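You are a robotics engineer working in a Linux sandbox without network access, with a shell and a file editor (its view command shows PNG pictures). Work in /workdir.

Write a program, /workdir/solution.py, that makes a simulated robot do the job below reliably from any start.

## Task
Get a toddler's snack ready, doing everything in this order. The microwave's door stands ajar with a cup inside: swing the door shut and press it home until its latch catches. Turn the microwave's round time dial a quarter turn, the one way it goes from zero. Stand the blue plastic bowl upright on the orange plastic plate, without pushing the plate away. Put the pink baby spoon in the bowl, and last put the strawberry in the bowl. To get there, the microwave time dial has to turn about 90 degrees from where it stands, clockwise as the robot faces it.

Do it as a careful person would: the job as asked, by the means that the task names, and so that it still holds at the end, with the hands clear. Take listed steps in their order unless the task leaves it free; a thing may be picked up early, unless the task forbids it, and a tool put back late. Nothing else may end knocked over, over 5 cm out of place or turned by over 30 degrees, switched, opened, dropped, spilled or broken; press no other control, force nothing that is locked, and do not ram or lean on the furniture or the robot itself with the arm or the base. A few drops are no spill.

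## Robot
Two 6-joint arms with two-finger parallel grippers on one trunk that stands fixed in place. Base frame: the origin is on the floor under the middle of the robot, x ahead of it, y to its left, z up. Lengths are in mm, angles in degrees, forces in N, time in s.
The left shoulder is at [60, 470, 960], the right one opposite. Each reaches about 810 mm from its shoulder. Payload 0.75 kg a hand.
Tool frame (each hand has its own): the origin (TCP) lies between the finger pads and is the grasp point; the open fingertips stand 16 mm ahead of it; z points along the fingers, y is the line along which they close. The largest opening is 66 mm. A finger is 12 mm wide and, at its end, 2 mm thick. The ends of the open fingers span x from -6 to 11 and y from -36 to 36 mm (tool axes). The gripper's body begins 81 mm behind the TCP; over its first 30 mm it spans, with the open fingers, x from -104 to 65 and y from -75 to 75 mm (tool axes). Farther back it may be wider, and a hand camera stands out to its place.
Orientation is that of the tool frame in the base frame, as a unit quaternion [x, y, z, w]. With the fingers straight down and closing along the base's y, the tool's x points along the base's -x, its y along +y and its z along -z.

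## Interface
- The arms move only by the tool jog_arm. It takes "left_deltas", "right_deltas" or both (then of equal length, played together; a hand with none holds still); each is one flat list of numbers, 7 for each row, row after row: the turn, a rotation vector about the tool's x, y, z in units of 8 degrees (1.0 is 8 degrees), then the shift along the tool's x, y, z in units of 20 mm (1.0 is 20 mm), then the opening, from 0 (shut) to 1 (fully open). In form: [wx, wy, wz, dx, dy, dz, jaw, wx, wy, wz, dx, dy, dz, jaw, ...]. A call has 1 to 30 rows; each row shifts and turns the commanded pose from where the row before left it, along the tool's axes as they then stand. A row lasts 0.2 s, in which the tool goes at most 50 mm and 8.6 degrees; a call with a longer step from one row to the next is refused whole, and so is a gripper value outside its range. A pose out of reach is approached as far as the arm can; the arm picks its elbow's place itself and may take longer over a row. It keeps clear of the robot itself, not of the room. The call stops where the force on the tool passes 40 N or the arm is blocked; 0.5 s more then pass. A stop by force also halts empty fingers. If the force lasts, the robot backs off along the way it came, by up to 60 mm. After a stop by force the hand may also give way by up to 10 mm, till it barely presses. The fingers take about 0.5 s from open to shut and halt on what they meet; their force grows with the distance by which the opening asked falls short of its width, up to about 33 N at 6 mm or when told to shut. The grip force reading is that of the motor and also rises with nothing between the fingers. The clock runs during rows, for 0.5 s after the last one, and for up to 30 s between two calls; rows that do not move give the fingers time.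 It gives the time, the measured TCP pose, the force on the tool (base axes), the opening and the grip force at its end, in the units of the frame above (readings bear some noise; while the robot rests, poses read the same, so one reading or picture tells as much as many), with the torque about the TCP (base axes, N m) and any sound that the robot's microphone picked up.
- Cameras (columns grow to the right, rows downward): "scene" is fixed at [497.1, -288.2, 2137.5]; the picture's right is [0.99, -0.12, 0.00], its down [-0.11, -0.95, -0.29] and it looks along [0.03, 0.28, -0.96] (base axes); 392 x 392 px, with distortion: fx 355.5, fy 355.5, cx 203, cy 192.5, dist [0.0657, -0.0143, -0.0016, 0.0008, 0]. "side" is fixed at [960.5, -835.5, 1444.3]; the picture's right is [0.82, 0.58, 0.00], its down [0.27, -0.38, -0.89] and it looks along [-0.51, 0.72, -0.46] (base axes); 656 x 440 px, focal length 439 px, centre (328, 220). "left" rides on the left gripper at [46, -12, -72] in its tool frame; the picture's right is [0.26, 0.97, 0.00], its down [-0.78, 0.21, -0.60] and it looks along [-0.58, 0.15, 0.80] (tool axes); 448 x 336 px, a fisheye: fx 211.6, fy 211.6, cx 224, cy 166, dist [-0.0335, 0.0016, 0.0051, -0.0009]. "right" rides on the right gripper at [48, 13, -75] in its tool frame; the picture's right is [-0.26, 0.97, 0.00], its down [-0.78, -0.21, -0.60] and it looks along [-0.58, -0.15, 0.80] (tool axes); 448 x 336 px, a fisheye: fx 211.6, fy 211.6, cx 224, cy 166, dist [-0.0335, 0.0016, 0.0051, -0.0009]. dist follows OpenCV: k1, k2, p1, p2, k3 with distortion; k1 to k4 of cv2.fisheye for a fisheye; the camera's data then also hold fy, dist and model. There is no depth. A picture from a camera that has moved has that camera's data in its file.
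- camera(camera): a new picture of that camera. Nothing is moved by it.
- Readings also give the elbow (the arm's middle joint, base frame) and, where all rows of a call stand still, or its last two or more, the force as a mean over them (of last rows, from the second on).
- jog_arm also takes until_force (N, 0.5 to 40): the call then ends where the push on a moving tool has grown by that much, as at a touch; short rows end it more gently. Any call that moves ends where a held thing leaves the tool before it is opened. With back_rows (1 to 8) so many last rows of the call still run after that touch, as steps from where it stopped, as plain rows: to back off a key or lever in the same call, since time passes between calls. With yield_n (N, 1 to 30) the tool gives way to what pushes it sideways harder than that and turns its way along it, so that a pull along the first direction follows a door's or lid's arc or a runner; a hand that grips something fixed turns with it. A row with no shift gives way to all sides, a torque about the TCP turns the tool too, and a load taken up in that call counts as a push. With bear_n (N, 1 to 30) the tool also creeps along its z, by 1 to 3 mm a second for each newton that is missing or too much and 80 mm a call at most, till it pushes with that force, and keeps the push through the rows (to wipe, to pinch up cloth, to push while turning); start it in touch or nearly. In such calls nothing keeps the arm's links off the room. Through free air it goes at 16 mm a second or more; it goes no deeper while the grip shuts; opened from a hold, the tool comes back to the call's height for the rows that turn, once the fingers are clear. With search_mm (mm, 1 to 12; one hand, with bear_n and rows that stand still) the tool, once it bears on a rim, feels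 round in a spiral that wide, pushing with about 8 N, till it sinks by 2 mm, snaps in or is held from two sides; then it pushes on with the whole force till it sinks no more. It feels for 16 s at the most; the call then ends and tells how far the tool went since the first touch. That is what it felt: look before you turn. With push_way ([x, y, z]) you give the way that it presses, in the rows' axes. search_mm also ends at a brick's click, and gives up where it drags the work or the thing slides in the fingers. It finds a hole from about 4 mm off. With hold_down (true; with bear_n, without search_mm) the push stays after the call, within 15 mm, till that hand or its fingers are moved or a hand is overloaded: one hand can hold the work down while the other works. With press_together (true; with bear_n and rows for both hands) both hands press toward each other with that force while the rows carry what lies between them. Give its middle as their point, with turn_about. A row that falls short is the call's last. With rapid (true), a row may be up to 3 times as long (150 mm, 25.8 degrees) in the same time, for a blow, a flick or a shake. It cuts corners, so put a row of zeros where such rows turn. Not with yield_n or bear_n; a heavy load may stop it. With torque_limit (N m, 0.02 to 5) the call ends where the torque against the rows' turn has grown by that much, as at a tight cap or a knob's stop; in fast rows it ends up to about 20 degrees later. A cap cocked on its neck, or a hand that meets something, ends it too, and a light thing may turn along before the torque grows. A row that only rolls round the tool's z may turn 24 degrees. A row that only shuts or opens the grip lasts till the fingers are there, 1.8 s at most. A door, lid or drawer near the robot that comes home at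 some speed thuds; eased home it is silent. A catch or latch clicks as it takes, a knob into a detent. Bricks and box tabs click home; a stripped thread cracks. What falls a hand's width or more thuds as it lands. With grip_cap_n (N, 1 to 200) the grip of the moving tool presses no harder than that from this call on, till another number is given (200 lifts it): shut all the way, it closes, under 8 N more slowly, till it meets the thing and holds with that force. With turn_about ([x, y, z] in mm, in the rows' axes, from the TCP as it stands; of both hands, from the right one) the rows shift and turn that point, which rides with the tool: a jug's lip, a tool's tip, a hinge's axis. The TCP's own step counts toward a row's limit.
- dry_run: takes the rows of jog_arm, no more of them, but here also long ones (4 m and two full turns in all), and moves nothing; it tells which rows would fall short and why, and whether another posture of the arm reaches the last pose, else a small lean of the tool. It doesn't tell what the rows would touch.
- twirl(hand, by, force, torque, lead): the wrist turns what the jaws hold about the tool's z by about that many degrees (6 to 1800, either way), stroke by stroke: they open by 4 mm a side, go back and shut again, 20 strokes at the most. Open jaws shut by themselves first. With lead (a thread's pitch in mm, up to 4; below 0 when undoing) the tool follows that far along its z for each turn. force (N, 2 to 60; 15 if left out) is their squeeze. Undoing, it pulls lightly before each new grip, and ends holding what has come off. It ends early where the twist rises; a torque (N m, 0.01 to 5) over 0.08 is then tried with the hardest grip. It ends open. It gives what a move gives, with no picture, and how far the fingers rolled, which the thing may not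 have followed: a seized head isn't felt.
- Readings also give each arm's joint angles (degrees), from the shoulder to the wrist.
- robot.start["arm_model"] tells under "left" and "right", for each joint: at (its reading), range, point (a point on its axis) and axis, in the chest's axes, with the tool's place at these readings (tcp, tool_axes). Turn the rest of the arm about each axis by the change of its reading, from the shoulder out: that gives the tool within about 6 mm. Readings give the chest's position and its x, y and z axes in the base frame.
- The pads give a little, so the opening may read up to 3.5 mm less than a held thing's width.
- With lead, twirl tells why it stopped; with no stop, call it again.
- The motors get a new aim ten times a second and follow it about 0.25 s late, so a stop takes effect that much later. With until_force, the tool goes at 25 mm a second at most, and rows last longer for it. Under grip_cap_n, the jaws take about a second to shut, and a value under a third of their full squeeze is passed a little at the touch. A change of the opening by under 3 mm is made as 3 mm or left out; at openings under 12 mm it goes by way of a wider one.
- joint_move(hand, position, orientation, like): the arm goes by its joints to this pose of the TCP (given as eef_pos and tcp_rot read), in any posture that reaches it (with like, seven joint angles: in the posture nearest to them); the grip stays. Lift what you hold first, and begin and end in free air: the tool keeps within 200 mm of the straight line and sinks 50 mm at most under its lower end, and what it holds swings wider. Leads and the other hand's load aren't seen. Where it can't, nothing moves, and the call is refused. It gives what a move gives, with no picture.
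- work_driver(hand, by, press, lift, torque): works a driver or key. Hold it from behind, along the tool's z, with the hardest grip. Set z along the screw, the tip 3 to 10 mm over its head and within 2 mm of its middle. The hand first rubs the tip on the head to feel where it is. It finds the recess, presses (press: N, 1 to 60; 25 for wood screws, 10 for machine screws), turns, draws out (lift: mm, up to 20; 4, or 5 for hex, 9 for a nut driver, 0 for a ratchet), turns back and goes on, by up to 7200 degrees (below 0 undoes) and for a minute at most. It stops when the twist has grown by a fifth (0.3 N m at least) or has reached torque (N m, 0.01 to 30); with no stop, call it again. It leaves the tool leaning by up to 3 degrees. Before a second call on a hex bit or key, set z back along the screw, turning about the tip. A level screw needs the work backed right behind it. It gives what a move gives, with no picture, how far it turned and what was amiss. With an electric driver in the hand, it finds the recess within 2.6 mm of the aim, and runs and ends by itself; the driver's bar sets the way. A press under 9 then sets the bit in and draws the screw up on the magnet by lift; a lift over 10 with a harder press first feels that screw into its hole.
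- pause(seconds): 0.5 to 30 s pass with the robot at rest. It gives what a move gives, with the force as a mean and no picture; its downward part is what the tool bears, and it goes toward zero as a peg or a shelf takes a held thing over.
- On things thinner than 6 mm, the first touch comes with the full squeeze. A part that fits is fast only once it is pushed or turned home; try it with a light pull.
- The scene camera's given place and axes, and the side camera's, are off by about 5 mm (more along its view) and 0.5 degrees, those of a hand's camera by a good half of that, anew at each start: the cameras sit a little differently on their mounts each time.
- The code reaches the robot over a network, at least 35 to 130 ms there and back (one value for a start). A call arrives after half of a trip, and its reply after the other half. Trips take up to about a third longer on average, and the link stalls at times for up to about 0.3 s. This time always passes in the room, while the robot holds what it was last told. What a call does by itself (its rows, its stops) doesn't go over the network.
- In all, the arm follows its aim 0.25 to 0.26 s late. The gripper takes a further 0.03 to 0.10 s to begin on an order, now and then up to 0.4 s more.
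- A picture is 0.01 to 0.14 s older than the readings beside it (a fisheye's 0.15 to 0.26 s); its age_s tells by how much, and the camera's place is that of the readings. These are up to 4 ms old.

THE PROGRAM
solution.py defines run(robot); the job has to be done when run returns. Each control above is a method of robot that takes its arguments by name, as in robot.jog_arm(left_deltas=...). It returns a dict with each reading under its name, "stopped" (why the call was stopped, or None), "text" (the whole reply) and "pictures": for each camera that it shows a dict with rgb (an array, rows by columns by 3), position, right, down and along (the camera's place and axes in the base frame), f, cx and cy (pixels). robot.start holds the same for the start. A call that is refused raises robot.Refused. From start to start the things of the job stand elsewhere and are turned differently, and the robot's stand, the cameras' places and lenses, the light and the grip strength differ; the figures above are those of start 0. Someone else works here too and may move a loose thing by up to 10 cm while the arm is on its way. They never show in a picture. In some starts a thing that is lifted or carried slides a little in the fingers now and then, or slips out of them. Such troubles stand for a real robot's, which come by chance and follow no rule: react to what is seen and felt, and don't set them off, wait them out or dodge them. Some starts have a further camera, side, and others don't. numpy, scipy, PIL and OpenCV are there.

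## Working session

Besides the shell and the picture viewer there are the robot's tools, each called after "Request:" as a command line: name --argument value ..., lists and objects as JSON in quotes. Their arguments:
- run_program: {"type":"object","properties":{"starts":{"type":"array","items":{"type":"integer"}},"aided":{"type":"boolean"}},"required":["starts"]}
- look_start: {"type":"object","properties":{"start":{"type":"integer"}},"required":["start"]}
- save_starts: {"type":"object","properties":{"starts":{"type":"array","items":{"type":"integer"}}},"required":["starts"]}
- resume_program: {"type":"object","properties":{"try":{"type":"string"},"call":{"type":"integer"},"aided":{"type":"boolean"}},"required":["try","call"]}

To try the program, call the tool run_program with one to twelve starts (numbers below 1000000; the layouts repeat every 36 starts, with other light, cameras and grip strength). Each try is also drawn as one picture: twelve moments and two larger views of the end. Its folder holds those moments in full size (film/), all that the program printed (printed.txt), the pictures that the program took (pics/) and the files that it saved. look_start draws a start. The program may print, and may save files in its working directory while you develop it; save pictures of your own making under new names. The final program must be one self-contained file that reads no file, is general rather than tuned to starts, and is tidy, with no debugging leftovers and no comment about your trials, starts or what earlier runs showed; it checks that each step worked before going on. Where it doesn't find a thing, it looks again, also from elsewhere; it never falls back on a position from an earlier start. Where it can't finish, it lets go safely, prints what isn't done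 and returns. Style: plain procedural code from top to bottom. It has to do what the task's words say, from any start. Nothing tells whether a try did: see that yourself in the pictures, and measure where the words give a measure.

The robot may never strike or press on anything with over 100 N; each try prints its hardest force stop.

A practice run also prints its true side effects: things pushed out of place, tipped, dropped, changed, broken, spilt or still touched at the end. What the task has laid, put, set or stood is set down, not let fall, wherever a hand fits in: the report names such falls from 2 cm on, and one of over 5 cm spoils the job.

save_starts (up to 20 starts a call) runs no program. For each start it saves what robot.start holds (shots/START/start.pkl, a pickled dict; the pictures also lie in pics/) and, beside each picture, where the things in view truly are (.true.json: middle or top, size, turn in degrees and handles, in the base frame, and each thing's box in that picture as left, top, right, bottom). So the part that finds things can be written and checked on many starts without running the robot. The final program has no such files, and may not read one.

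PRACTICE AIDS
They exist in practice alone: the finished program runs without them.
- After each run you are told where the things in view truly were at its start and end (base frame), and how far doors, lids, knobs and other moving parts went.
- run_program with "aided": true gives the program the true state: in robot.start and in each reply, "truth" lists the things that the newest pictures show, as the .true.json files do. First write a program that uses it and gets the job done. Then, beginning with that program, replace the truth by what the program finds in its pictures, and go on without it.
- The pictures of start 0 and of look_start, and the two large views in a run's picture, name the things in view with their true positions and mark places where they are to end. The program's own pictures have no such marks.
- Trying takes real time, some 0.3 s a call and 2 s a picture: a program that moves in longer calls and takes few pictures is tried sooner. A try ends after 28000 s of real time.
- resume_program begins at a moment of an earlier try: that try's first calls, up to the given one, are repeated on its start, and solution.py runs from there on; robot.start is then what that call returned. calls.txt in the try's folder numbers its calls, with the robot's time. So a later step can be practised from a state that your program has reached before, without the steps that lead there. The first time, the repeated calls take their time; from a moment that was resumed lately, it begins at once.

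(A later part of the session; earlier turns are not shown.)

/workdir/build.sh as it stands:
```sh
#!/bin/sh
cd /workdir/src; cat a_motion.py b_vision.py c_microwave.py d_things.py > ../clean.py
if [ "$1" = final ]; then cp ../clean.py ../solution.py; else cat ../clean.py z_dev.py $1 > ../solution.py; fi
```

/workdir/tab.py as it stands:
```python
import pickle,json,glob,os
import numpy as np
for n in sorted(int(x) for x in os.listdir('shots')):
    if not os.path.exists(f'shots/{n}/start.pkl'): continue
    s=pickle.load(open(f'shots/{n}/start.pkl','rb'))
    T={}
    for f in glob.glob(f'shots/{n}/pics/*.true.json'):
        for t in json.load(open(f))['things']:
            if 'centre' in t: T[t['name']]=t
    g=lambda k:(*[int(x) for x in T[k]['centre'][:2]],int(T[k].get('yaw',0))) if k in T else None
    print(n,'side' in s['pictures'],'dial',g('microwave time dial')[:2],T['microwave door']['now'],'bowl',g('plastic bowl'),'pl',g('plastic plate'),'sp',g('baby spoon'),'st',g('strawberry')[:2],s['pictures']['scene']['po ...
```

```bash
cd /workdir; cat src/d_things.py; cat src/z_dev.py; cat p1.py
```

```text
# ---------------------------------------------------------------- planning a pick and a place

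GOAL = {'bowl': 'plate', 'spoon': 'bowl', 'strawberry': 'bowl'}
JAW = {'bowl': 30, 'spoon': 32, 'strawberry': 52}           # the opening to come at a thing with
RELEASE = {'bowl': 26, 'spoon': 24, 'strawberry': 42}       # the opening to let go of it with
GRIP = {'bowl': 200, 'spoon': 200, 'strawberry': 3.5}
HELD_WIDTH = {'spoon': (4, 24), 'strawberry': (18, 38)}
FLOOR = {'plate': 7, 'bowl': 5}                             # the height of the inside bottom
WALL = 22                                                   # the lean of the bowl's wall under its rim
TURNS = np.arange(0, 360, 15)
# The heights of the round things' tops at distances from their middles, with some room round their sides.
PROFILE = {'plate': ([50, 84, 96, 98], [7, 22, 22, -99]), 'bowl': ([21, 43, 52, 66, 68], [5, 19, 46, 46, -99]),
           'strawberry': ([22, 24], [33, -99])}


def holds(name):
    """The ways to hold a thing: a cost, and the fingertips' place and the tool's axes in the thing's frame."""
    ways = []
    if name == 'bowl':
        wall = leaning(WALL, 0)
        for slant in (0, 15, 30, 42):
            for side in (90, -90):
                G = wall @ rot(0, 0, side) @ rot(0, -slant, 0)
                ways.append((slant / 25, [-58.5, 0, 46] + 10 * wall[:, 2] + 10 / np.cos(np.radians(slant)) * G[:, 2], G))
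    if name == 'spoon':
        for along in (-50, -20, 8):
            for toward in (0, 180):
                for tilt in (0, 15, 30, 40, 48):
                    ways.append(((tilt / 40) ** 2 + (8 - along) / 150, [along, 0, 5.3 * np.sin(np.radians(tilt))], leaning(tilt, toward)))
    if name == 'strawberry':
        for tilt in (15, 25, 35, 45, 52):
            ways.append((abs(tilt - 30) / 30, [6 * np.sin(np.radians(tilt)), 0, 5 + tilt / 14], leaning(tilt, 0)))
    return [np.array(column, float) for column in zip(*ways)]


def leeway(name):
    """Turns of the tool from a hold, with their costs, that the thing follows as the fingers shut on it."""
    if name == 'bowl':
        return [(tilt / 8, rot(0, -tilt, 0)) for tilt in (0, 7, 14)]
    if name == 'spoon':
        return [((skew / 9) ** 2, rot(0, 0, skew)) for skew in (0, 12, -12, 24, -24, 36, -36)]
    return [(0, np.eye(3))]


def goal_poses(name):
    """The poses in which a thing may be let go on its goal: cost, place and axes."""
    poses = []
    for turn in TURNS:
        T = rot(0, 0, turn)
        if name == 'bowl':
            for tilt in (0, 7, 14):
                Q = T @ rot(0, -tilt, 0)
                poses += [((tilt / 9) ** 2 + (off / 9) ** 2, T @ [-26 - off, 0, 0] + Q @ [26, 0, 0], Q) for off in (0, 7, 14)]
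        if name == 'spoon':
            for slope in (24, 18, 12, 6):
                Q = T @ rot(0, slope, 0)
                over_rim = 70 - (101 - slope / 2) / np.cos(np.radians(slope))
                poses.append((((24 - slope) / 12) ** 2, T @ [-59, 0, 45] - Q @ [over_rim, 0, 0], Q))
        if name == 'strawberry':
            for tilt in (-12, 0, 12):
                for x, y in ((0, 0), (-12, 0), (12, 0), (0, 14), (0, -14), (-22, 0), (22, 0)):
                    poses += [(abs(tilt) / 12 + z / 5, T @ [x, y, z], T @ rot(0, -tilt, 0)) for z in (8, 13, 18, 23)]
    cost, c, Q = [np.array(column, float) for column in zip(*poses)]
    c += place[GOAL[name]][0] + FLOOR[GOAL[name]] * UP
    if name == 'strawberry':
        cost += np.maximum(surface(c, 'strawberry') - c[:, 2], 0)
    return cost, c, Q


def counter_poses(name):
    """Poses in which a thing may be set down on the way: between the things, where there is sure to be counter."""
    corners = np.array(state['first places'])
    weights = np.random.default_rng(0).dirichlet(np.full(len(corners), .6), 400)
    spots = np.unique((weights @ corners / 40).round() * 40, axis=0) * [1, 1, 0] + state['counter'] * UP
    c, Q = np.repeat(spots, len(TURNS), axis=0), np.array([rot(0, 0, turn) for turn in TURNS] * len(spots))
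    outline = np.vstack(SHAPE[name])[::4]
    outline = np.vstack([outline, outline + 25 * unit(outline * [1, 1, 0]), [[0, 0, 0]]])
    blocked = (surface(c[:, None] + outline @ Q.transpose(0, 2, 1), name) > state['counter'] + 4).any(1)
    return np.maximum(corners[:, 0].min() + 60 - c[:, 0], 0) / 15 + np.where(blocked, np.inf, 0), c, Q


def surface(points, without):
    """The height of what lies under points: counter, microwave, and all things but one."""
    by_microwave = (points[..., 0] > state['dial'][0] - 45) & (points[..., 1] > state['dial'][1] - 65)
    top = state['counter'] + 400 * by_microwave
    for name, (c, Q) in place.items():
        offset = points - c
        if name == 'spoon' != without:
            x, y = np.moveaxis(offset @ rot(0, 0, heading(Q[:, 0]))[:, :2], -1, 0)
            over = (abs(x) < 76) & (abs(y) < np.where(x > 22, 18, 12))
            top = np.maximum(top, over * (c[2] + x * Q[2, 0] + 6))
        elif name != without:
            top = np.maximum(top, c[2] + np.interp(np.hypot(offset[..., 0], offset[..., 1]), *PROFILE[name]))
    return top


def gripper(opening):
    """Points on the fingers and on the body, from the fingertips, in the tool's axes."""
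    edges = [[(9.5, 1, 16), (13, 14, -9), (18, 37, -45)], [(-1, 1, 16), (-15, 4, -24), (-29, 30, -64)], [(9.5, 1, 16), (13, 2, -9), (18, 2, -45)]]
    finger = np.vstack([np.linspace(a, b, 4, endpoint=False) for e in edges for a, b in zip(e, e[1:])] + [(18, 37, -45)]) + [0, opening / 2, 0]
    body = [(x, y, -81) for x, y in ((65, 0), (65, 25), (45, 50), (25, 75), (-40, 75), (-104, 40))]
    half = np.vstack([finger, body])
    return np.vstack([half, half * [1, -1, 1]]) - TIP


def pose_cost(hand, name, p, R, opening):
    """How ill each of these tool poses suits the arm: its reach, its joints' ranges, and room for the gripper."""
    shape = p.shape[:-1]
    p, R = p.reshape(-1, 3), R.reshape(-1, 3, 3)
    w = wrist(hand, p, R)
    length = np.linalg.norm(w, axis=1)
    rise, bend = arm_angles(hand, p, R)
    forearm = Rotation.from_euler('ZY', np.c_[heading(w), bend - rise], degrees=True)
    roll, pitch, spin = (forearm.inv() * Rotation.from_matrix(R @ rot(0, -90, 0))).as_euler('XYX', degrees=True).T
    cost = (np.maximum(length - 545, 0) / 20) ** 2 + (roll / 60) ** 2 + (spin / 160) ** 4
    cost[(length > 588) | (rise < 13) | (pitch < 10) | (pitch > 118) | (abs(roll) > 140) | (abs(spin) > 165)] = np.inf
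    possible = np.isfinite(cost)
    points = gripper(opening)
    there = p[possible, None] + points @ R[possible].transpose(0, 2, 1)
    lacking = (surface(there, name) - there[..., 2] - .12 * points[:, 2]).max(1, initial=0)
    cost[possible] += np.where(lacking > 9, np.inf, (np.maximum(lacking - 2, 0) / 2) ** 2)
    return cost.reshape(shape)


def hold_costs(hand, name, hold, poses, opening, turn=np.eye(3)):
    """For each hold and each pose of the thing: the cost, the fingertips' place and the tool's axes."""
    cost, c, Q = poses
    p = c + np.einsum('nij,hj->hni', Q, hold[1])
    R = Q @ turn @ hold[2][:, None]
    return cost + pose_cost(hand, name, p, R, opening), p, R


def onward_costs(name):
    """The poses on the counter, each costed by the best way from there to the goal, in one or two more carries."""
    hold, (own, c, Q) = holds(name), counter_poses(name)
    direct = np.array([hold_costs(h, name, hold, goal_poses(name), RELEASE[name])[0].min(1) for h in HANDS])
    there = np.array([hold_costs(h, name, hold, (own, c, Q), JAW[name])[0] for h in HANDS])
    rest = direct
    for _ in range(2):
        onward = 5 + (there + (hold[0] + rest)[..., None]).min((0, 1))
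        if name != 'spoon':
            onward = np.repeat(onward.reshape(-1, len(TURNS)).min(1), len(TURNS))
        rest = np.minimum(direct, (there + onward).min(2))
    return own + onward, c, Q


def plan_place(hand, name, hold, relay):
    """For each hold: the least cost, the tool's pose and the thing's pose at letting go, and whether that is the goal."""
    goal = goal_poses(name)
    poses = [np.concatenate(pair) for pair in zip(goal, relay)]
    cost, p, R = hold_costs(hand, name, hold, poses, RELEASE[name])
    return [(cost[h, n], (p[h, n], R[h, n]), (poses[1][n], poses[2][n]), n < len(goal[0])) for h, n in enumerate(cost.argmin(1))]


def plan_pick(name):
    """The best hand, hold and tool pose to take a thing with, or None."""
    c, Q = place[name]
    Q = np.array([Q] if name == 'spoon' else [rot(0, 0, turn) for turn in TURNS])
    hold, relay = holds(name), onward_costs(name)
    best, plan = np.inf, None
    for hand in HANDS:
        rest = hold[0] + [way[0] for way in plan_place(hand, name, hold, relay)]
        for extra, turn in leeway(name):
            cost, p, R = hold_costs(hand, name, hold, (extra, c, Q), JAW[name], turn)
            cost += rest[:, None]
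            h, n = np.unravel_index(cost.argmin(), cost.shape)
            if cost[h, n] < best:
                best, plan = cost[h, n], (hand, (hold[1][h], hold[2][h]), p[h, n], R[h, n])
    return plan


# ---------------------------------------------------------------- finding, picking and placing

def level_of(name):
    on_plate = name == 'bowl' and 'plate' in place and name in place and np.hypot(*(place[name][0] - place['plate'][0])[:2]) < 60
    return state['counter'] + FLOOR['plate'] * on_plate


def look(camera, name):
    """Measures a thing anew. Gives the hand's error of turn, or None if the thing isn't seen."""
    found = locate(snap(camera), name, level_of(name), place.get(name))
    if not found:
        return None
    place[name] = found[:2]
    return found[2] if name in FLOOR else np.eye(3)


def search(name):
    """Finds a thing with the fixed cameras, or else by looking over the counter with each hand."""
    for hand in HANDS:
        park(hand)
    for camera in state['fixed cameras']:
        if look(camera, name) is not None:
            return True
    for hand, headings in (('right', (5, 35, -20)), ('left', (-30, -50))):
        for toward in headings:
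            travel(hand, SHOULDER[hand] + rot(0, 0, toward) @ [410, 0, 170], leaning(20, toward), OPEN)
            if look(hand, name) is not None:
                return True
        park(hand)
    return False


def change(before, after):
    """How far a thing has gone between two looks, and the turn that it has made."""
    return np.hypot(*(after[0] - before[0])[:2]), after[1] @ before[1].T


def approach(name):
    """Brings open fingers near a thing in stages, looking at each; it plans anew where the thing has been moved.

    Gives the hand, the hold and the tool's pose for the grip, or None."""
    for _ in range(4):
        plan = plan_pick(name)
        if not plan:
            return None
        hand, hold, p, R = plan
        park(HANDS[hand == 'left'])
        E = np.eye(3)
        for back, above, allowed in ((70, 60, 40), (50, 25, 20), (38, 8, 10)):
            if above == 60:
                travel(hand, p - back * R[:, 2] + above * UP, R, OPEN)
            else:
                reach(hand, p - back * R[:, 2] + above * UP, E.T @ R, step=15, within=3)
            before = place[name]
            E = look(hand, name)
            if E is None:
                return None
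            distance, turn = change(before, place[name])
            turn = turn if name == 'spoon' else np.eye(3)
            p, R = place[name][0] + turn @ (p - before[0]), turn @ R
            if distance > allowed or abs(rotvec(turn)[2]) > 15:
                break
        else:
            return hand, hold, p, E.T @ R
    return None


def still_held(hand, name, hold):
    """The hold that the hand now has on a thing, or None if it has lost it. The bowl's thin wall can't be felt, so it is looked at."""
    if name != 'bowl':
        return hold if HELD_WIDTH[name][0] < width(hand) < HELD_WIDTH[name][1] else None
    p, R = pose(hand)
    Q = R @ hold[1].T
    c = p - Q @ hold[0]
    found = locate(snap(hand), name, c[2], (c, Q), held=True)
    if not found:
        return None
    c, Q, E = found
    g, G = Q.T @ (p - c), Q.T @ E @ R
    square = rot(0, 0, 180 - heading(g) + heading(hold[0]) - 180)
    return (square @ g, square @ G) if 40 < np.hypot(*g[:2]) < 68 and 15 < g[2] < 52 else None


def let_go(hand, name):
    """Opens the fingers slowly and draws them back along their length."""
    set_jaw(hand, RELEASE[name], rows=6, grip_cap_n=200)
    p, R = pose(hand)
    creep(hand, p - 24 * R[:, 2] + 4 * UP)
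    move(hand, p - 50 * R[:, 2] + 25 * UP, R, step=15)


def pick(name):
    """Grips a thing and lifts it a little. Gives the hand and its hold, or None."""
    plan = approach(name)
    if not plan:
        return None
    hand, hold, p, R = plan
    reach(hand, p - 30 * R[:, 2] + 3 * UP, R, JAW[name], step=10)
    creep(hand, p + (5 * UP if name == 'spoon' else 0), R)
    if name == 'spoon':
        touch_down(hand, 25)
    set_jaw(hand, 0, grip_cap_n=GRIP[name])
    if name == 'bowl' or still_held(hand, name, hold):
        reach(hand, pose(hand)[0] + 32 * UP, step=10, within=6)
        hold = still_held(hand, name, hold)
        if hold:
            return hand, hold
    let_go(hand, name)
    return None


def carry(hand, name, hold, p, R):
    """Takes a held thing to a pose, keeping it as low as what lies on the way allows."""
    outline = (np.vstack(SHAPE[name]) - hold[0]) @ hold[1]
    points = np.vstack([outline, gripper(width(hand))])
    a, b = lean_and_spin(hand, *pose(hand)), lean_and_spin(hand, p, R)
    path = np.linspace(a, b, 13)
    axes = [rot(c[3:6]) @ rot(0, 0, c[6]) @ DOWN for c in path]
    there = np.array([c[:3] + points @ C.T for c, C in zip(path, axes)])
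    lift = np.clip((surface(there, name) + 20 - there[..., 2]).max(1), 0, 90)
    for i in (0, 3, 6, 9, 12):
        by = lift[max(i - 3, 0):i + 4].max()
        if (i or by > 3) and not move(hand, path[i, :3] + by * UP, axes[i], step=20, turn=5):
            return False
    return reach(hand, p, R, step=12, within=4)


def put(hand, name, hold):
    """Carries a held thing to its goal, or to a spot from which the goal can be reached, and sets it down there."""
    goal, E = GOAL[name], np.eye(3)
    hover = {'bowl': 38, 'spoon': 55, 'strawberry': 60}[name] * UP
    relay, way, steady = onward_costs(name), None, False
    for attempt in range(7):
        if way is None:
            way = plan_place(hand, name, [None, hold[0][None], hold[1][None]], relay)[0]
            p, R = way[1]
            thing = way[2]
        if not np.isfinite(way[0]):
            break
        carry(hand, name, hold, p + (hover if way[3] else 25 * UP), E.T @ R)
        now = still_held(hand, name, hold)
        if not now:
            let_go(hand, name)
            return
        slid = np.linalg.norm(now[0] - hold[0]) > 6 or np.linalg.norm(rotvec(now[1] @ hold[1].T)) > 6
        hold, before = now, place[goal]
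        if way[3]:
            seen = look(hand, goal)
            if seen is None:
                look('scene', goal)
                way = None
                continue
            E = seen
        shift = place[goal][0] - before[0]
        p, thing = p + shift, (thing[0] + shift, thing[1])
        if slid or np.hypot(*shift[:2]) > 25:
            way = None
        elif np.linalg.norm(shift) < 5:
            steady = True
            break
    if not steady:
        p, R = pose(hand)
        p, thing = p - max(p[2] - surface(p, name) - hold[0][2], 0) * UP, None
    move(hand, p + 16 * UP, E.T @ R, step=8)
    creep(hand, p + (4 * UP if name == 'bowl' or not way[3] else 0), E.T @ R)
    if name == 'bowl' or not way[3]:
        touch_down(hand, 14)
    let_go(hand, name)
    if thing:
        place[name] = thing if name == 'spoon' else (thing[0], np.eye(3))


def inside_bowl(view, name):
    """Whether enough of a thing shows within the bowl's rim."""
    c = place['bowl'][0]
    pixels = np.argwhere(coloured(view, name))[:, ::-1]
    if len(pixels) == 0:
        return False
    count = (outside(view, [rings((56, 45.5))], c, np.eye(3), rays(view, pixels)) < 0).sum()
    return count * (np.linalg.norm(c - view['at']) / view['K'][0, 0]) ** 2 > {'spoon': 500, 'strawberry': 250}[name]


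def is_done(name):
    """Looks from above whether a thing is on its goal."""
    for hand in HANDS:
        park(hand)
    for camera in state['fixed cameras']:
        view = snap(camera)
        bowl = locate(view, 'bowl', level_of('bowl'), place['bowl'])
        plate = locate(view, 'plate', level_of('plate'), place['plate'])
        if bowl and plate:
            place.update(bowl=bowl[:2], plate=plate[:2])
            return np.hypot(*(bowl[0] - plate[0])[:2]) < 22 if name == 'bowl' else inside_bowl(view, name)
    return False


def serve(name):
    """Brings a thing to its goal, in as many carries as it takes."""
    for _ in range(8):
        if not search(name):
            return False
        held = pick(name)
        if held:
            put(held[0], name, held[1])
            if is_done(name):
                return True
    return False


def find_things():
    found = all(search(name) for name in SHAPE)
    state['first places'] = [c for c, Q in place.values()]
    return found


def run(robot):
    place.clear()
    state.update(robot=robot, reading=robot.start, clicked=False, counter=0, mount={},
                 jaw={hand: OPEN for hand in HANDS}, lag={hand: np.zeros(2) for hand in HANDS})
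    state['fixed cameras'] = [camera for camera in ('scene', 'side') if camera in robot.start['pictures']]
    for hand in HANDS:
        state['mount'][hand] = find_mount(hand, as_view(robot.start['pictures'][hand]))
    park('right')

    steps = [('shut the microwave door', lambda: find_microwave() and shut_door()),
             ('turn the time dial', turn_dial),
             ('stand the bowl on the plate', lambda: find_things() and serve('bowl')),
             ('put the spoon in the bowl', lambda: serve('spoon')),
             ('put the strawberry in the bowl', lambda: serve('strawberry'))]
    while steps and steps[0][1]():
        steps.pop(0)

    for hand in HANDS:
        park(hand)
    print('Not done: ' + '; '.join(words for words, step in steps) + '.' if steps else 'The snack is ready.')


# ================= development hooks
import pickle as _pk, time as _tm, traceback as _tb, sys as _sys
np.set_printoptions(precision=1, suppress=True, linewidth=220)
_D = dict(calls=0, views=[], truth={})
def _log(*a):
    with open('log.txt', 'a') as f: f.write(' '.join(str(x) for x in a) + '\n')
_N = {'plastic bowl': 'bowl', 'plastic plate': 'plate', 'baby spoon': 'spoon', 'strawberry': 'strawberry', 'microwave door': 'door', 'microwave time dial': 'dial'}
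def _tr(name):
    t = _D['truth'].get(name)
    return '' if not t else f"T{name}={t['now']}" if 'now' in t else f"T{name}={t['centre']} yaw {t['yaw']} tilt {t.get('tilt')} z{t.get('foot_top_z')}"
class _R:
    def __init__(s, r): s.r = r; s.start = r.start
    def __getattr__(s, k):
        def f(**kw):
            r = getattr(s.r, k)(**kw); _D['calls'] += 1
            for t in r.get('truth', []):
                if t['name'] in _N and 'centre' in t: _D['truth'][_N[t['name']]] = t
            h = [l for l in r['text'].split('\n') if l.startswith('heard')]
            if h or r.get('stopped'): _log('   !!', _D['calls'], k, h, (r.get('stopped') or '')[:170])
            return r
        return f
def _wrap(name, before=None, after=None):
    g = globals(); f = g[name]
    def w(*a, **k):
        if before: before(*a, **k)
        t = _tm.process_time(); r = f(*a, **k); _D['dt'] = round(_tm.process_time() - t, 1)
        if after: after(r, *a, **k)
        return r
    g[name] = w
def _mv(r, hand, p, R=None, *a, **k):
    q, Q = pose(hand); s = state['reading']
    _log('      .', _D['calls'], _sys._getframe(2).f_code.co_name, hand[0], q, 'err', q - np.array(p), 'F', s[hand + '_contact_force'], 'w', s[hand + '_width'], 'J', [round(x) for x in s[hand + '_joint angles']], 'd', round(np.linalg.norm(wrist(hand, q, Q))))
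_wrap('move', after=_mv)
_wrap('set_jaw', after=lambda r, h, o, **k: _log('   jaw', _D['calls'], o, 'w', width(h), 'grip', state['reading'][h + '_grip_force']))
def _loc(r, view, name, level, expected=None, held=False):
    _D['views'].append((dict(view, rgb=view['rgb'].astype(np.uint8), shade=None), name, level, expected, held, _D['truth'].get(name), r, _D['calls']))
    _log('   locate', _D['calls'], name, 'hand' if view['fisheye'] else 'fixed', 'held' * held, r and (r[0], round(float(heading(r[1][:, 0]))), rotvec(r[2])), _tr(name), _D['dt'])
_wrap('locate', after=_loc)
_wrap('find_panel', after=lambda r, v: _log('   panel', _D['calls'], r and (r[0], rotvec(r[1])), _D['dt']))
_wrap('door_angle', after=lambda r, *a: _log('   door', round(r, 1), _tr('door')))
_wrap('dial_angle', after=lambda r, *a: _log('   dial', r, _tr('dial')))
_wrap('press_door', after=lambda r, firmly: _log('   pressed', firmly, state['clicked'], pose('left')[0] - on_door(0)[0], _tr('door')))
def _ax(R): return f'tilt {np.degrees(np.arccos(-R[2, 2])):.0f} toward {heading(R[:, 2]):.0f}'
_wrap('plan_pick', after=lambda r, n: _log('  plan_pick', n, r and (r[0], r[1][0], _ax(r[1][1]), r[2], _ax(r[3]), round(np.linalg.norm(wrist(r[0], r[2], r[3])))), _D['dt']))
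_wrap('plan_place', after=lambda r, h, n, *a: len(r) == 1 and _log('  plan_place', n, round(r[0][0], 1), r[0][1][0], _ax(r[0][1][1]), 'thing', r[0][2][0], rotvec(r[0][2][1]), 'goal' if r[0][3] else 'relay', round(np.linalg.norm(wrist(h, *r[0][1])))))
_wrap('still_held', after=lambda r, h, n, hold: _log('   held', n, width(h), r and (r[0], rotvec(r[1] @ hold[1].T)), _tr(n)))
_wrap('let_go', before=lambda h, n: _log('   before release', _D['calls'], _tr(n), _tr(GOAL[n])), after=lambda r, h, n: _log('   after release', _D['calls'], _tr(n), _tr(GOAL[n])))
for _n in ('shut_door', 'turn_dial', 'serve', 'is_done', 'pick', 'inside_bowl'):
    _wrap(_n, after=lambda r, *a, _n=_n: _log('#', _n, [x for x in a if isinstance(x, str)], bool(r), 'call', _D['calls'], 't', state['reading']['time_s']))
_run = run
def run(robot):
    try: _run(_R(robot))
    except Exception:
        _log(_tb.format_exc()); raise
    finally:
        _pk.dump(_D['views'], open('views.pkl', 'wb'))
import pickle,json,glob,os,time,sys
import numpy as np
from clean import *
np.set_printoptions(precision=0,suppress=True,linewidth=200)
N={'plastic bowl':'bowl','plastic plate':'plate','baby spoon':'spoon','strawberry':'strawberry'}
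def ax(R): return f't{np.degrees(np.arccos(-R[2, 2])):.0f}/{heading(R[:, 2]):.0f}'
def layout(n):
    T={}
    for f in glob.glob(f'shots/{n}/pics/*.true.json'):
        for t in json.load(open(f))['things']:
            if 'centre' in t: T[t['name']]=t
    place.clear(); state.update(counter=915,dial=np.array(T['microwave time dial']['centre'])+[7,0,0])
    for k,v in N.items(): place[v]=(np.array([*T[k]['centre'][:2],915.]),rot(0,0,T[k]['yaw']+90))
    state['first places']=[c for c,Q in place.values()]
def simulate():
    out=''
    for name in('bowl','spoon','strawberry'):
        out+=' | '
        for k in range(4):
            pl=plan_pick(name)
            if not pl: out+='NONE'; break
            hand,hold,p,R=pl
            w=plan_place(hand,name,[None,hold[0][None],hold[1][None]],onward_costs(name))[0]
            out+=f"{hand[0]} x{hold[0][0]:.0f} {ax(hold[1])} {ax(R)} d{np.linalg.norm(wrist(hand,p,R)):.0f}>{ax(w[1][1])} d{np.linalg.norm(wrist(hand,*w[1])):.0f} "+(f'c{w[0]:.1f}' if w[3] else f'RELAY{w[2][0][:2]} ')
            place[name]=w[2] if name=='spoon' else (w[2][0],np.eye(3))
            if w[3]: break
    return out
if __name__=='__main__':
  for n in [int(a) for a in sys.argv[1:]] or sorted(int(x) for x in os.listdir('shots')):
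    if not os.path.exists(f'shots/{n}/start.pkl'): continue
    layout(n); t=time.time(); print(n,simulate(),round(time.time()-t,1))
```

```bash
cd /workdir; ./build.sh; python tab.py | head -40; python p1.py 3 14 15 24
```

```text
0 True dial (748, 250) 30.0 bowl (732, -220, 7) pl (623, 79, -69) sp (662, -410, 64) st (590, 230) [ 497 -288 2137]
1 True dial (748, 149) 30.0 bowl (711, -254, 0) pl (606, -62, -2) sp (590, -328, 10) st (590, 130) [ 589 -233 2088]
2 True dial (748, 250) 30.0 bowl (682, -135, -75) pl (607, 92, 169) sp (607, -304, 149) st (590, 230) [ 568 -118 2182]
3 True dial (698, 200) 30.0 bowl (546, -168, 17) pl (558, 19, 89) sp (703, -392, -38) st (540, 180) [ 283  156 2191]
4 True dial (748, 250) 30.0 bowl (555, -230, -86) pl (607, 72, 151) sp (532, -384, -14) st (590, 230) [ 127  145 2150]
5 True dial (698, 200) 30.0 bowl (549, -226, 12) pl (568, 9, 30) sp (682, -369, 28) st (540, 180) [ 621 -123 2156]
6 True dial (698, 200) 30.0 bowl (661, -313, 82) pl (583, -118, -104) sp (527, -347, 36) st (540, 180) [ 648 -175 2096]
7 True dial (698, 149) 30.0 bowl (504, -231, 2) pl (571, -32, 57) sp (680, -397, 75) st (540, 130) [ 592 -238 2131]
8 True dial (698, 300) 30.0 bowl (538, -113, -153) pl (534, 68, -179) sp (635, -262, 131) st (540, 280) [ 555 -156 2160]
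9 True dial (698, 300) 30.0 bowl (554, -83, 90) pl (580, 96, -90) sp (565, -323, 78) st (540, 280) [ 585    0 2187]
10 True dial (698, 200) 30.0 bowl (558, -230, 105) pl (555, 29, -27) sp (627, -362, -118) st (540, 180) [ 692  -84 2142]
11 True dial (698, 300) 30.0 bowl (615, -84, 74) pl (596, 116, -9) sp (551, -285, -23) st (540, 280) [ 619 -229 2128]
12 True dial (698, 100) 30.0 bowl (556, -284, -70) pl (572, -81, -76) sp (627, -457, 129) st (540, 80) [ 586 -192 2175]
13 True dial (748, 250) 30.0 bowl (728, -158, 123) pl (590, 50, -80) sp (583, -333, -105) st (590, 230) [ 437 -319 2123]
14 True dial (698, 200) 30.0 bowl (561, -180, 85) pl (549, 34, -13) sp (619, -388, 143) st (540, 180) [ 484 -270 2121]
15 True dial (698, 50) 30.0 bowl (529, -432, -141) pl (596, -145, 174) sp (501, -606, 166) st (540, 30) [  830 -1138  1999]
16 True dial (698, 200) 30.0 bowl (646, -278, 23) pl (551, 28, -14) sp (672, -397, 83) st (540, 180) [ 519  -87 2176]
18 True dial (698, 199) 30.0 bowl (680, -220, 26) pl (562, 11, -43) sp (619, -451, -52) st (540, 180) [  65   10 2119]
19 True dial (698, 50) 30.0 bowl (676, -357, -177) pl (546, -125, 121) sp (557, -559, -22) st (540, 30) [ 211   39 2191]
20 True dial (698, 49) 30.0 bowl (680, -414, 82) pl (591, -224, 86) sp (495, -400, -137) st (540, 30) [ 627 -346 2054]
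21 True dial (698, 300) 30.0 bowl (570, -100, -90) pl (545, 97, -106) sp (537, -364, -101) st (540, 280) [ 487 -240 2142]
22 True dial (698, 300) 30.0 bowl (686, -141, 30) pl (609, 64, -178) sp (620, -360, -140) st (540, 280) [ 463   17 2207]
23 True dial (698, 200) 30.0 bowl (560, -179, -13) pl (570, 40, -7) sp (667, -376, -101) st (540, 180) [ 571 -113 2160]
24 True dial (698, 200) 30.0 bowl (556, -267, 85) pl (574, 31, 89) sp (582, -412, -67) st (540, 180) [ 574 -201 2133]
25 True dial (698, 300) 30.0 bowl (585, -102, 81) pl (589, 110, 167) sp (519, -371, -159) st (540, 280) [ 661 -173 2142]
26 True dial (698, 200) 30.0 bowl (651, -223, 14) pl (524, -6, -180) sp (476, -406, -6) st (540, 180) [ 587  -39 2178]
27 True dial (698, 200) 30.0 bowl (675, -197, -5) pl (565, 27, 23) sp (606, -385, 85) st (540, 180) [ 607  -94 2168]
28 True dial (698, 200) 30.0 bowl (598, -178, 159) pl (558, 11, -175) sp (553, -351, 34) st (540, 180) [ 589 -123 2153]
29 True dial (748, 250) 30.0 bowl (653, -112, -2) pl (607, 80, -65) sp (715, -348, -178) st (590, 230) [ 576 -299 2121]
30 True dial (698, 100) 30.0 bowl (540, -266, 90) pl (594, -84, -80) sp (648, -381, 71) st (540, 80) [ 629   59 2169]
32 True dial (698, 300) 30.0 bowl (495, -78, 92) pl (563, 107, -86) sp (518, -249, 116) st (540, 280) [ 472 -250 2142]
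33 True dial (698, 300) 30.0 bowl (535, -142, -110) pl (557, 101, 16) sp (564, -354, 32) st (540, 280) [ 531  -89 2178]
34 True dial (748, 250) 30.0 bowl (672, -123, -80) pl (635, 83, -6) sp (668, -328, -133) st (590, 230) [ 559 -196 2155]
35 True dial (698, 200) 30.0 bowl (594, -190, 161) pl (534, 40, -167) sp (575, -348, -59) st (540, 180) [ 149  160 2136]
3  | r x-51 t46/67 t46/37 d426>t46/52 d546 c0.0 | r x-50 t48/0 t48/52 d533>t30/45 d556 c0.5 | l x3 t35/0 t35/-30 d466>t35/-45 d560 c4.5 1.0
14  | r x-51 t46/-67 t46/23 d430>t46/38 d550 c0.1 | r x8 t40/180 t40/53 d490>t64/45 d544 c0.0 | l x3 t35/0 t35/-30 d466>t35/-45 d544 c4.0 0.9
15  | r x-51 t22/0 t22/15 d388>t22/45 d536 c0.1 | r x8 t15/180 t15/76 d497>t39/30 d547 c0.0 | r x5 t52/0 t52/45 d539>t52/30 d472 c4.6 1.2
24  | r x-51 t46/67 t46/22 d397>t49/47 d553 c0.8 | r x-50 t48/0 t48/23 d348>t36/45 d551 c1.1 | l x4 t45/0 t45/-30 d432>t45/-45 d532 c4.6 0.8
```

Request:
run_program --starts '[3,15]' --aided true

```text
start 3: the program ran to its end; ended at 263 s after 210 calls; force stops 0; side effects: strawberry broken; strawberry was let fall 2 cm into its place; picture: runs/008_start3/film.png
truly, at the start (base frame, mm): microwave door middle [617.0, 456.0, 1067.0], turned to 30.0 degrees (shut 0.0, open 88.0); microwave time dial middle [698.0, 200.0, 1033.0], turned to 0.0 degrees (shut 0.0, open 240.0); plastic bowl middle [546.0, -168.0, 938.0], turned 17.0 degrees; plastic plate middle [558.0, 19.0, 926.0], turned 89.0 degrees; baby spoon middle [703.0, -392.0, 919.0], turned -38.0 degrees; plastic bowl top [546.0, -168.0, 920.0], turned 17.0 degrees; strawberry middle [540.0, 180.0, 931.0], turned -90.0 degrees; corner cupboard middle door middle [497.0, 879.0, 1112.0], turned to 0.0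 degrees (shut 0.0, open 100.0)
truly, at the end (base frame, mm): microwave door middle [717.0, 434.0, 1067.0], turned to 0.0 degrees (shut 0.0, open 88.0); microwave time dial middle [698.0, 200.0, 1033.0], turned to 89.9 degrees (shut 0.0, open 240.0); plastic bowl middle [550.0, 19.0, 944.0], turned 38.0 degrees; plastic plate middle [555.0, 19.0, 926.0], turned 91.0 degrees; baby spoon middle [520.0, 5.0, 959.0], turned -54.0 degrees; plastic bowl top [550.0, 19.0, 926.0], turned 38.0 degrees; strawberry middle [574.0, 21.0, 942.0], turned -73.0 degrees
truly, parts that move: microwave door turns from 0 (shut) to 88 (open) degrees: 30 at the start, 0 to 30 on the way, 0 at the end; microwave time dial turns from 0 (shut) to 240 (open) degrees: 0 at the start, 0 to 90 on the way, 89.9 at the end; corner cupboard middle door turns from 0 (shut) to 100 (open) degrees: 0 at the start, 0 to 0 on the way, 0 at the end; microwave 3 minute key slides from 0 (shut) to 2 (open) mm: -0 at the start, -0 to -0 on the way, -0 at the end; microwave 2 minute key slides from 0 (shut) to 2 (open) mm: -0 at the start, -0 to -0 on the way, -0 at the end; microwave 6 minute key slides from 0 (shut) to 2 (open) mm: -0 at the start, -0 to -0 on the way, -0 at the end; microwave 5 minute key slides from 0 (shut) to 2 (open) mm: -0 at the start, -0 to -0 on the way, -0 at the end; microwave 1 minute key slides from 0 (shut) to 2 (open) mm: -0 at the start, -0 to -0 on the way, -0 at the end
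The snack is ready.

start 15: the program ran to its end; ended at 295 s after 223 calls; force stops 9, the hardest at 40 N; side effects: strawberry broken; picture: runs/008_start15/film.png
truly, at the start (base frame, mm): microwave door middle [617.0, 306.0, 1067.0], turned to 30.0 degrees (shut 0.0, open 88.0); microwave time dial middle [698.0, 50.0, 1033.0], turned to 0.0 degrees (shut 0.0, open 240.0); plastic bowl middle [529.0, -432.0, 938.0], turned -141.0 degrees; plastic plate middle [596.0, -145.0, 926.0], turned 174.0 degrees; baby spoon middle [501.0, -606.0, 919.0], turned 166.0 degrees; plastic bowl top [529.0, -432.0, 920.0], turned -141.0 degrees; strawberry middle [540.0, 30.0, 931.0], turned -90.0 degrees; corner cupboard middle door middle [497.0, 729.0, 1112.0], turned to 0.0 degrees (shut 0.0, open 100.0)
truly, at the end (base frame, mm): microwave door middle [717.0, 284.0, 1067.0], turned to 0.0 degrees (shut 0.0, open 88.0); microwave time dial middle [698.0, 50.0, 1033.0], turned to 89.1 degrees (shut 0.0, open 240.0); plastic bowl middle [584.0, -147.0, 944.0], turned -94.0 degrees; plastic plate middle [596.0, -145.0, 926.0], turned 174.0 degrees; baby spoon middle [607.0, -126.0, 958.0], turned 135.0 degrees; plastic bowl top [584.0, -147.0, 926.0], turned -94.0 degrees; strawberry middle [555.0, -139.0, 942.0], turned -69.0 degrees; corner cupboard middle door middle [497.0, 729.0, 1112.0], turned to 0.0 degrees (shut 0.0, open 100.0)
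truly, parts that move: microwave door turns from 0 (shut) to 88 (open) degrees: 30 at the start, 0 to 30 on the way, 0 at the end; microwave time dial turns from 0 (shut) to 240 (open) degrees: 0 at the start, 0 to 89.1 on the way, 89.1 at the end; corner cupboard middle door turns from 0 (shut) to 100 (open) degrees: 0 at the start, 0 to 0 on the way, 0 at the end; microwave 1 minute key slides from 0 (shut) to 2 (open) mm: -0 at the start, -0 to -0 on the way, -0 at the end; microwave 4 minute key slides from 0 (shut) to 2 (open) mm: -0 at the start, -0 to -0 on the way, -0 at the end; microwave 2 minute key slides from 0 (shut) to 2 (open) mm: -0 at the start, -0 to -0 on the way, -0 at the end; microwave 5 minute key slides from 0 (shut) to 2 (open) mm: -0 at the start, -0 to -0 on the way, -0 at the end; microwave 3 minute key slides from 0 (shut) to 2 (open) mm: -0 at the start, -0 to -0 on the way, -0 at the end
The snack is ready.
```

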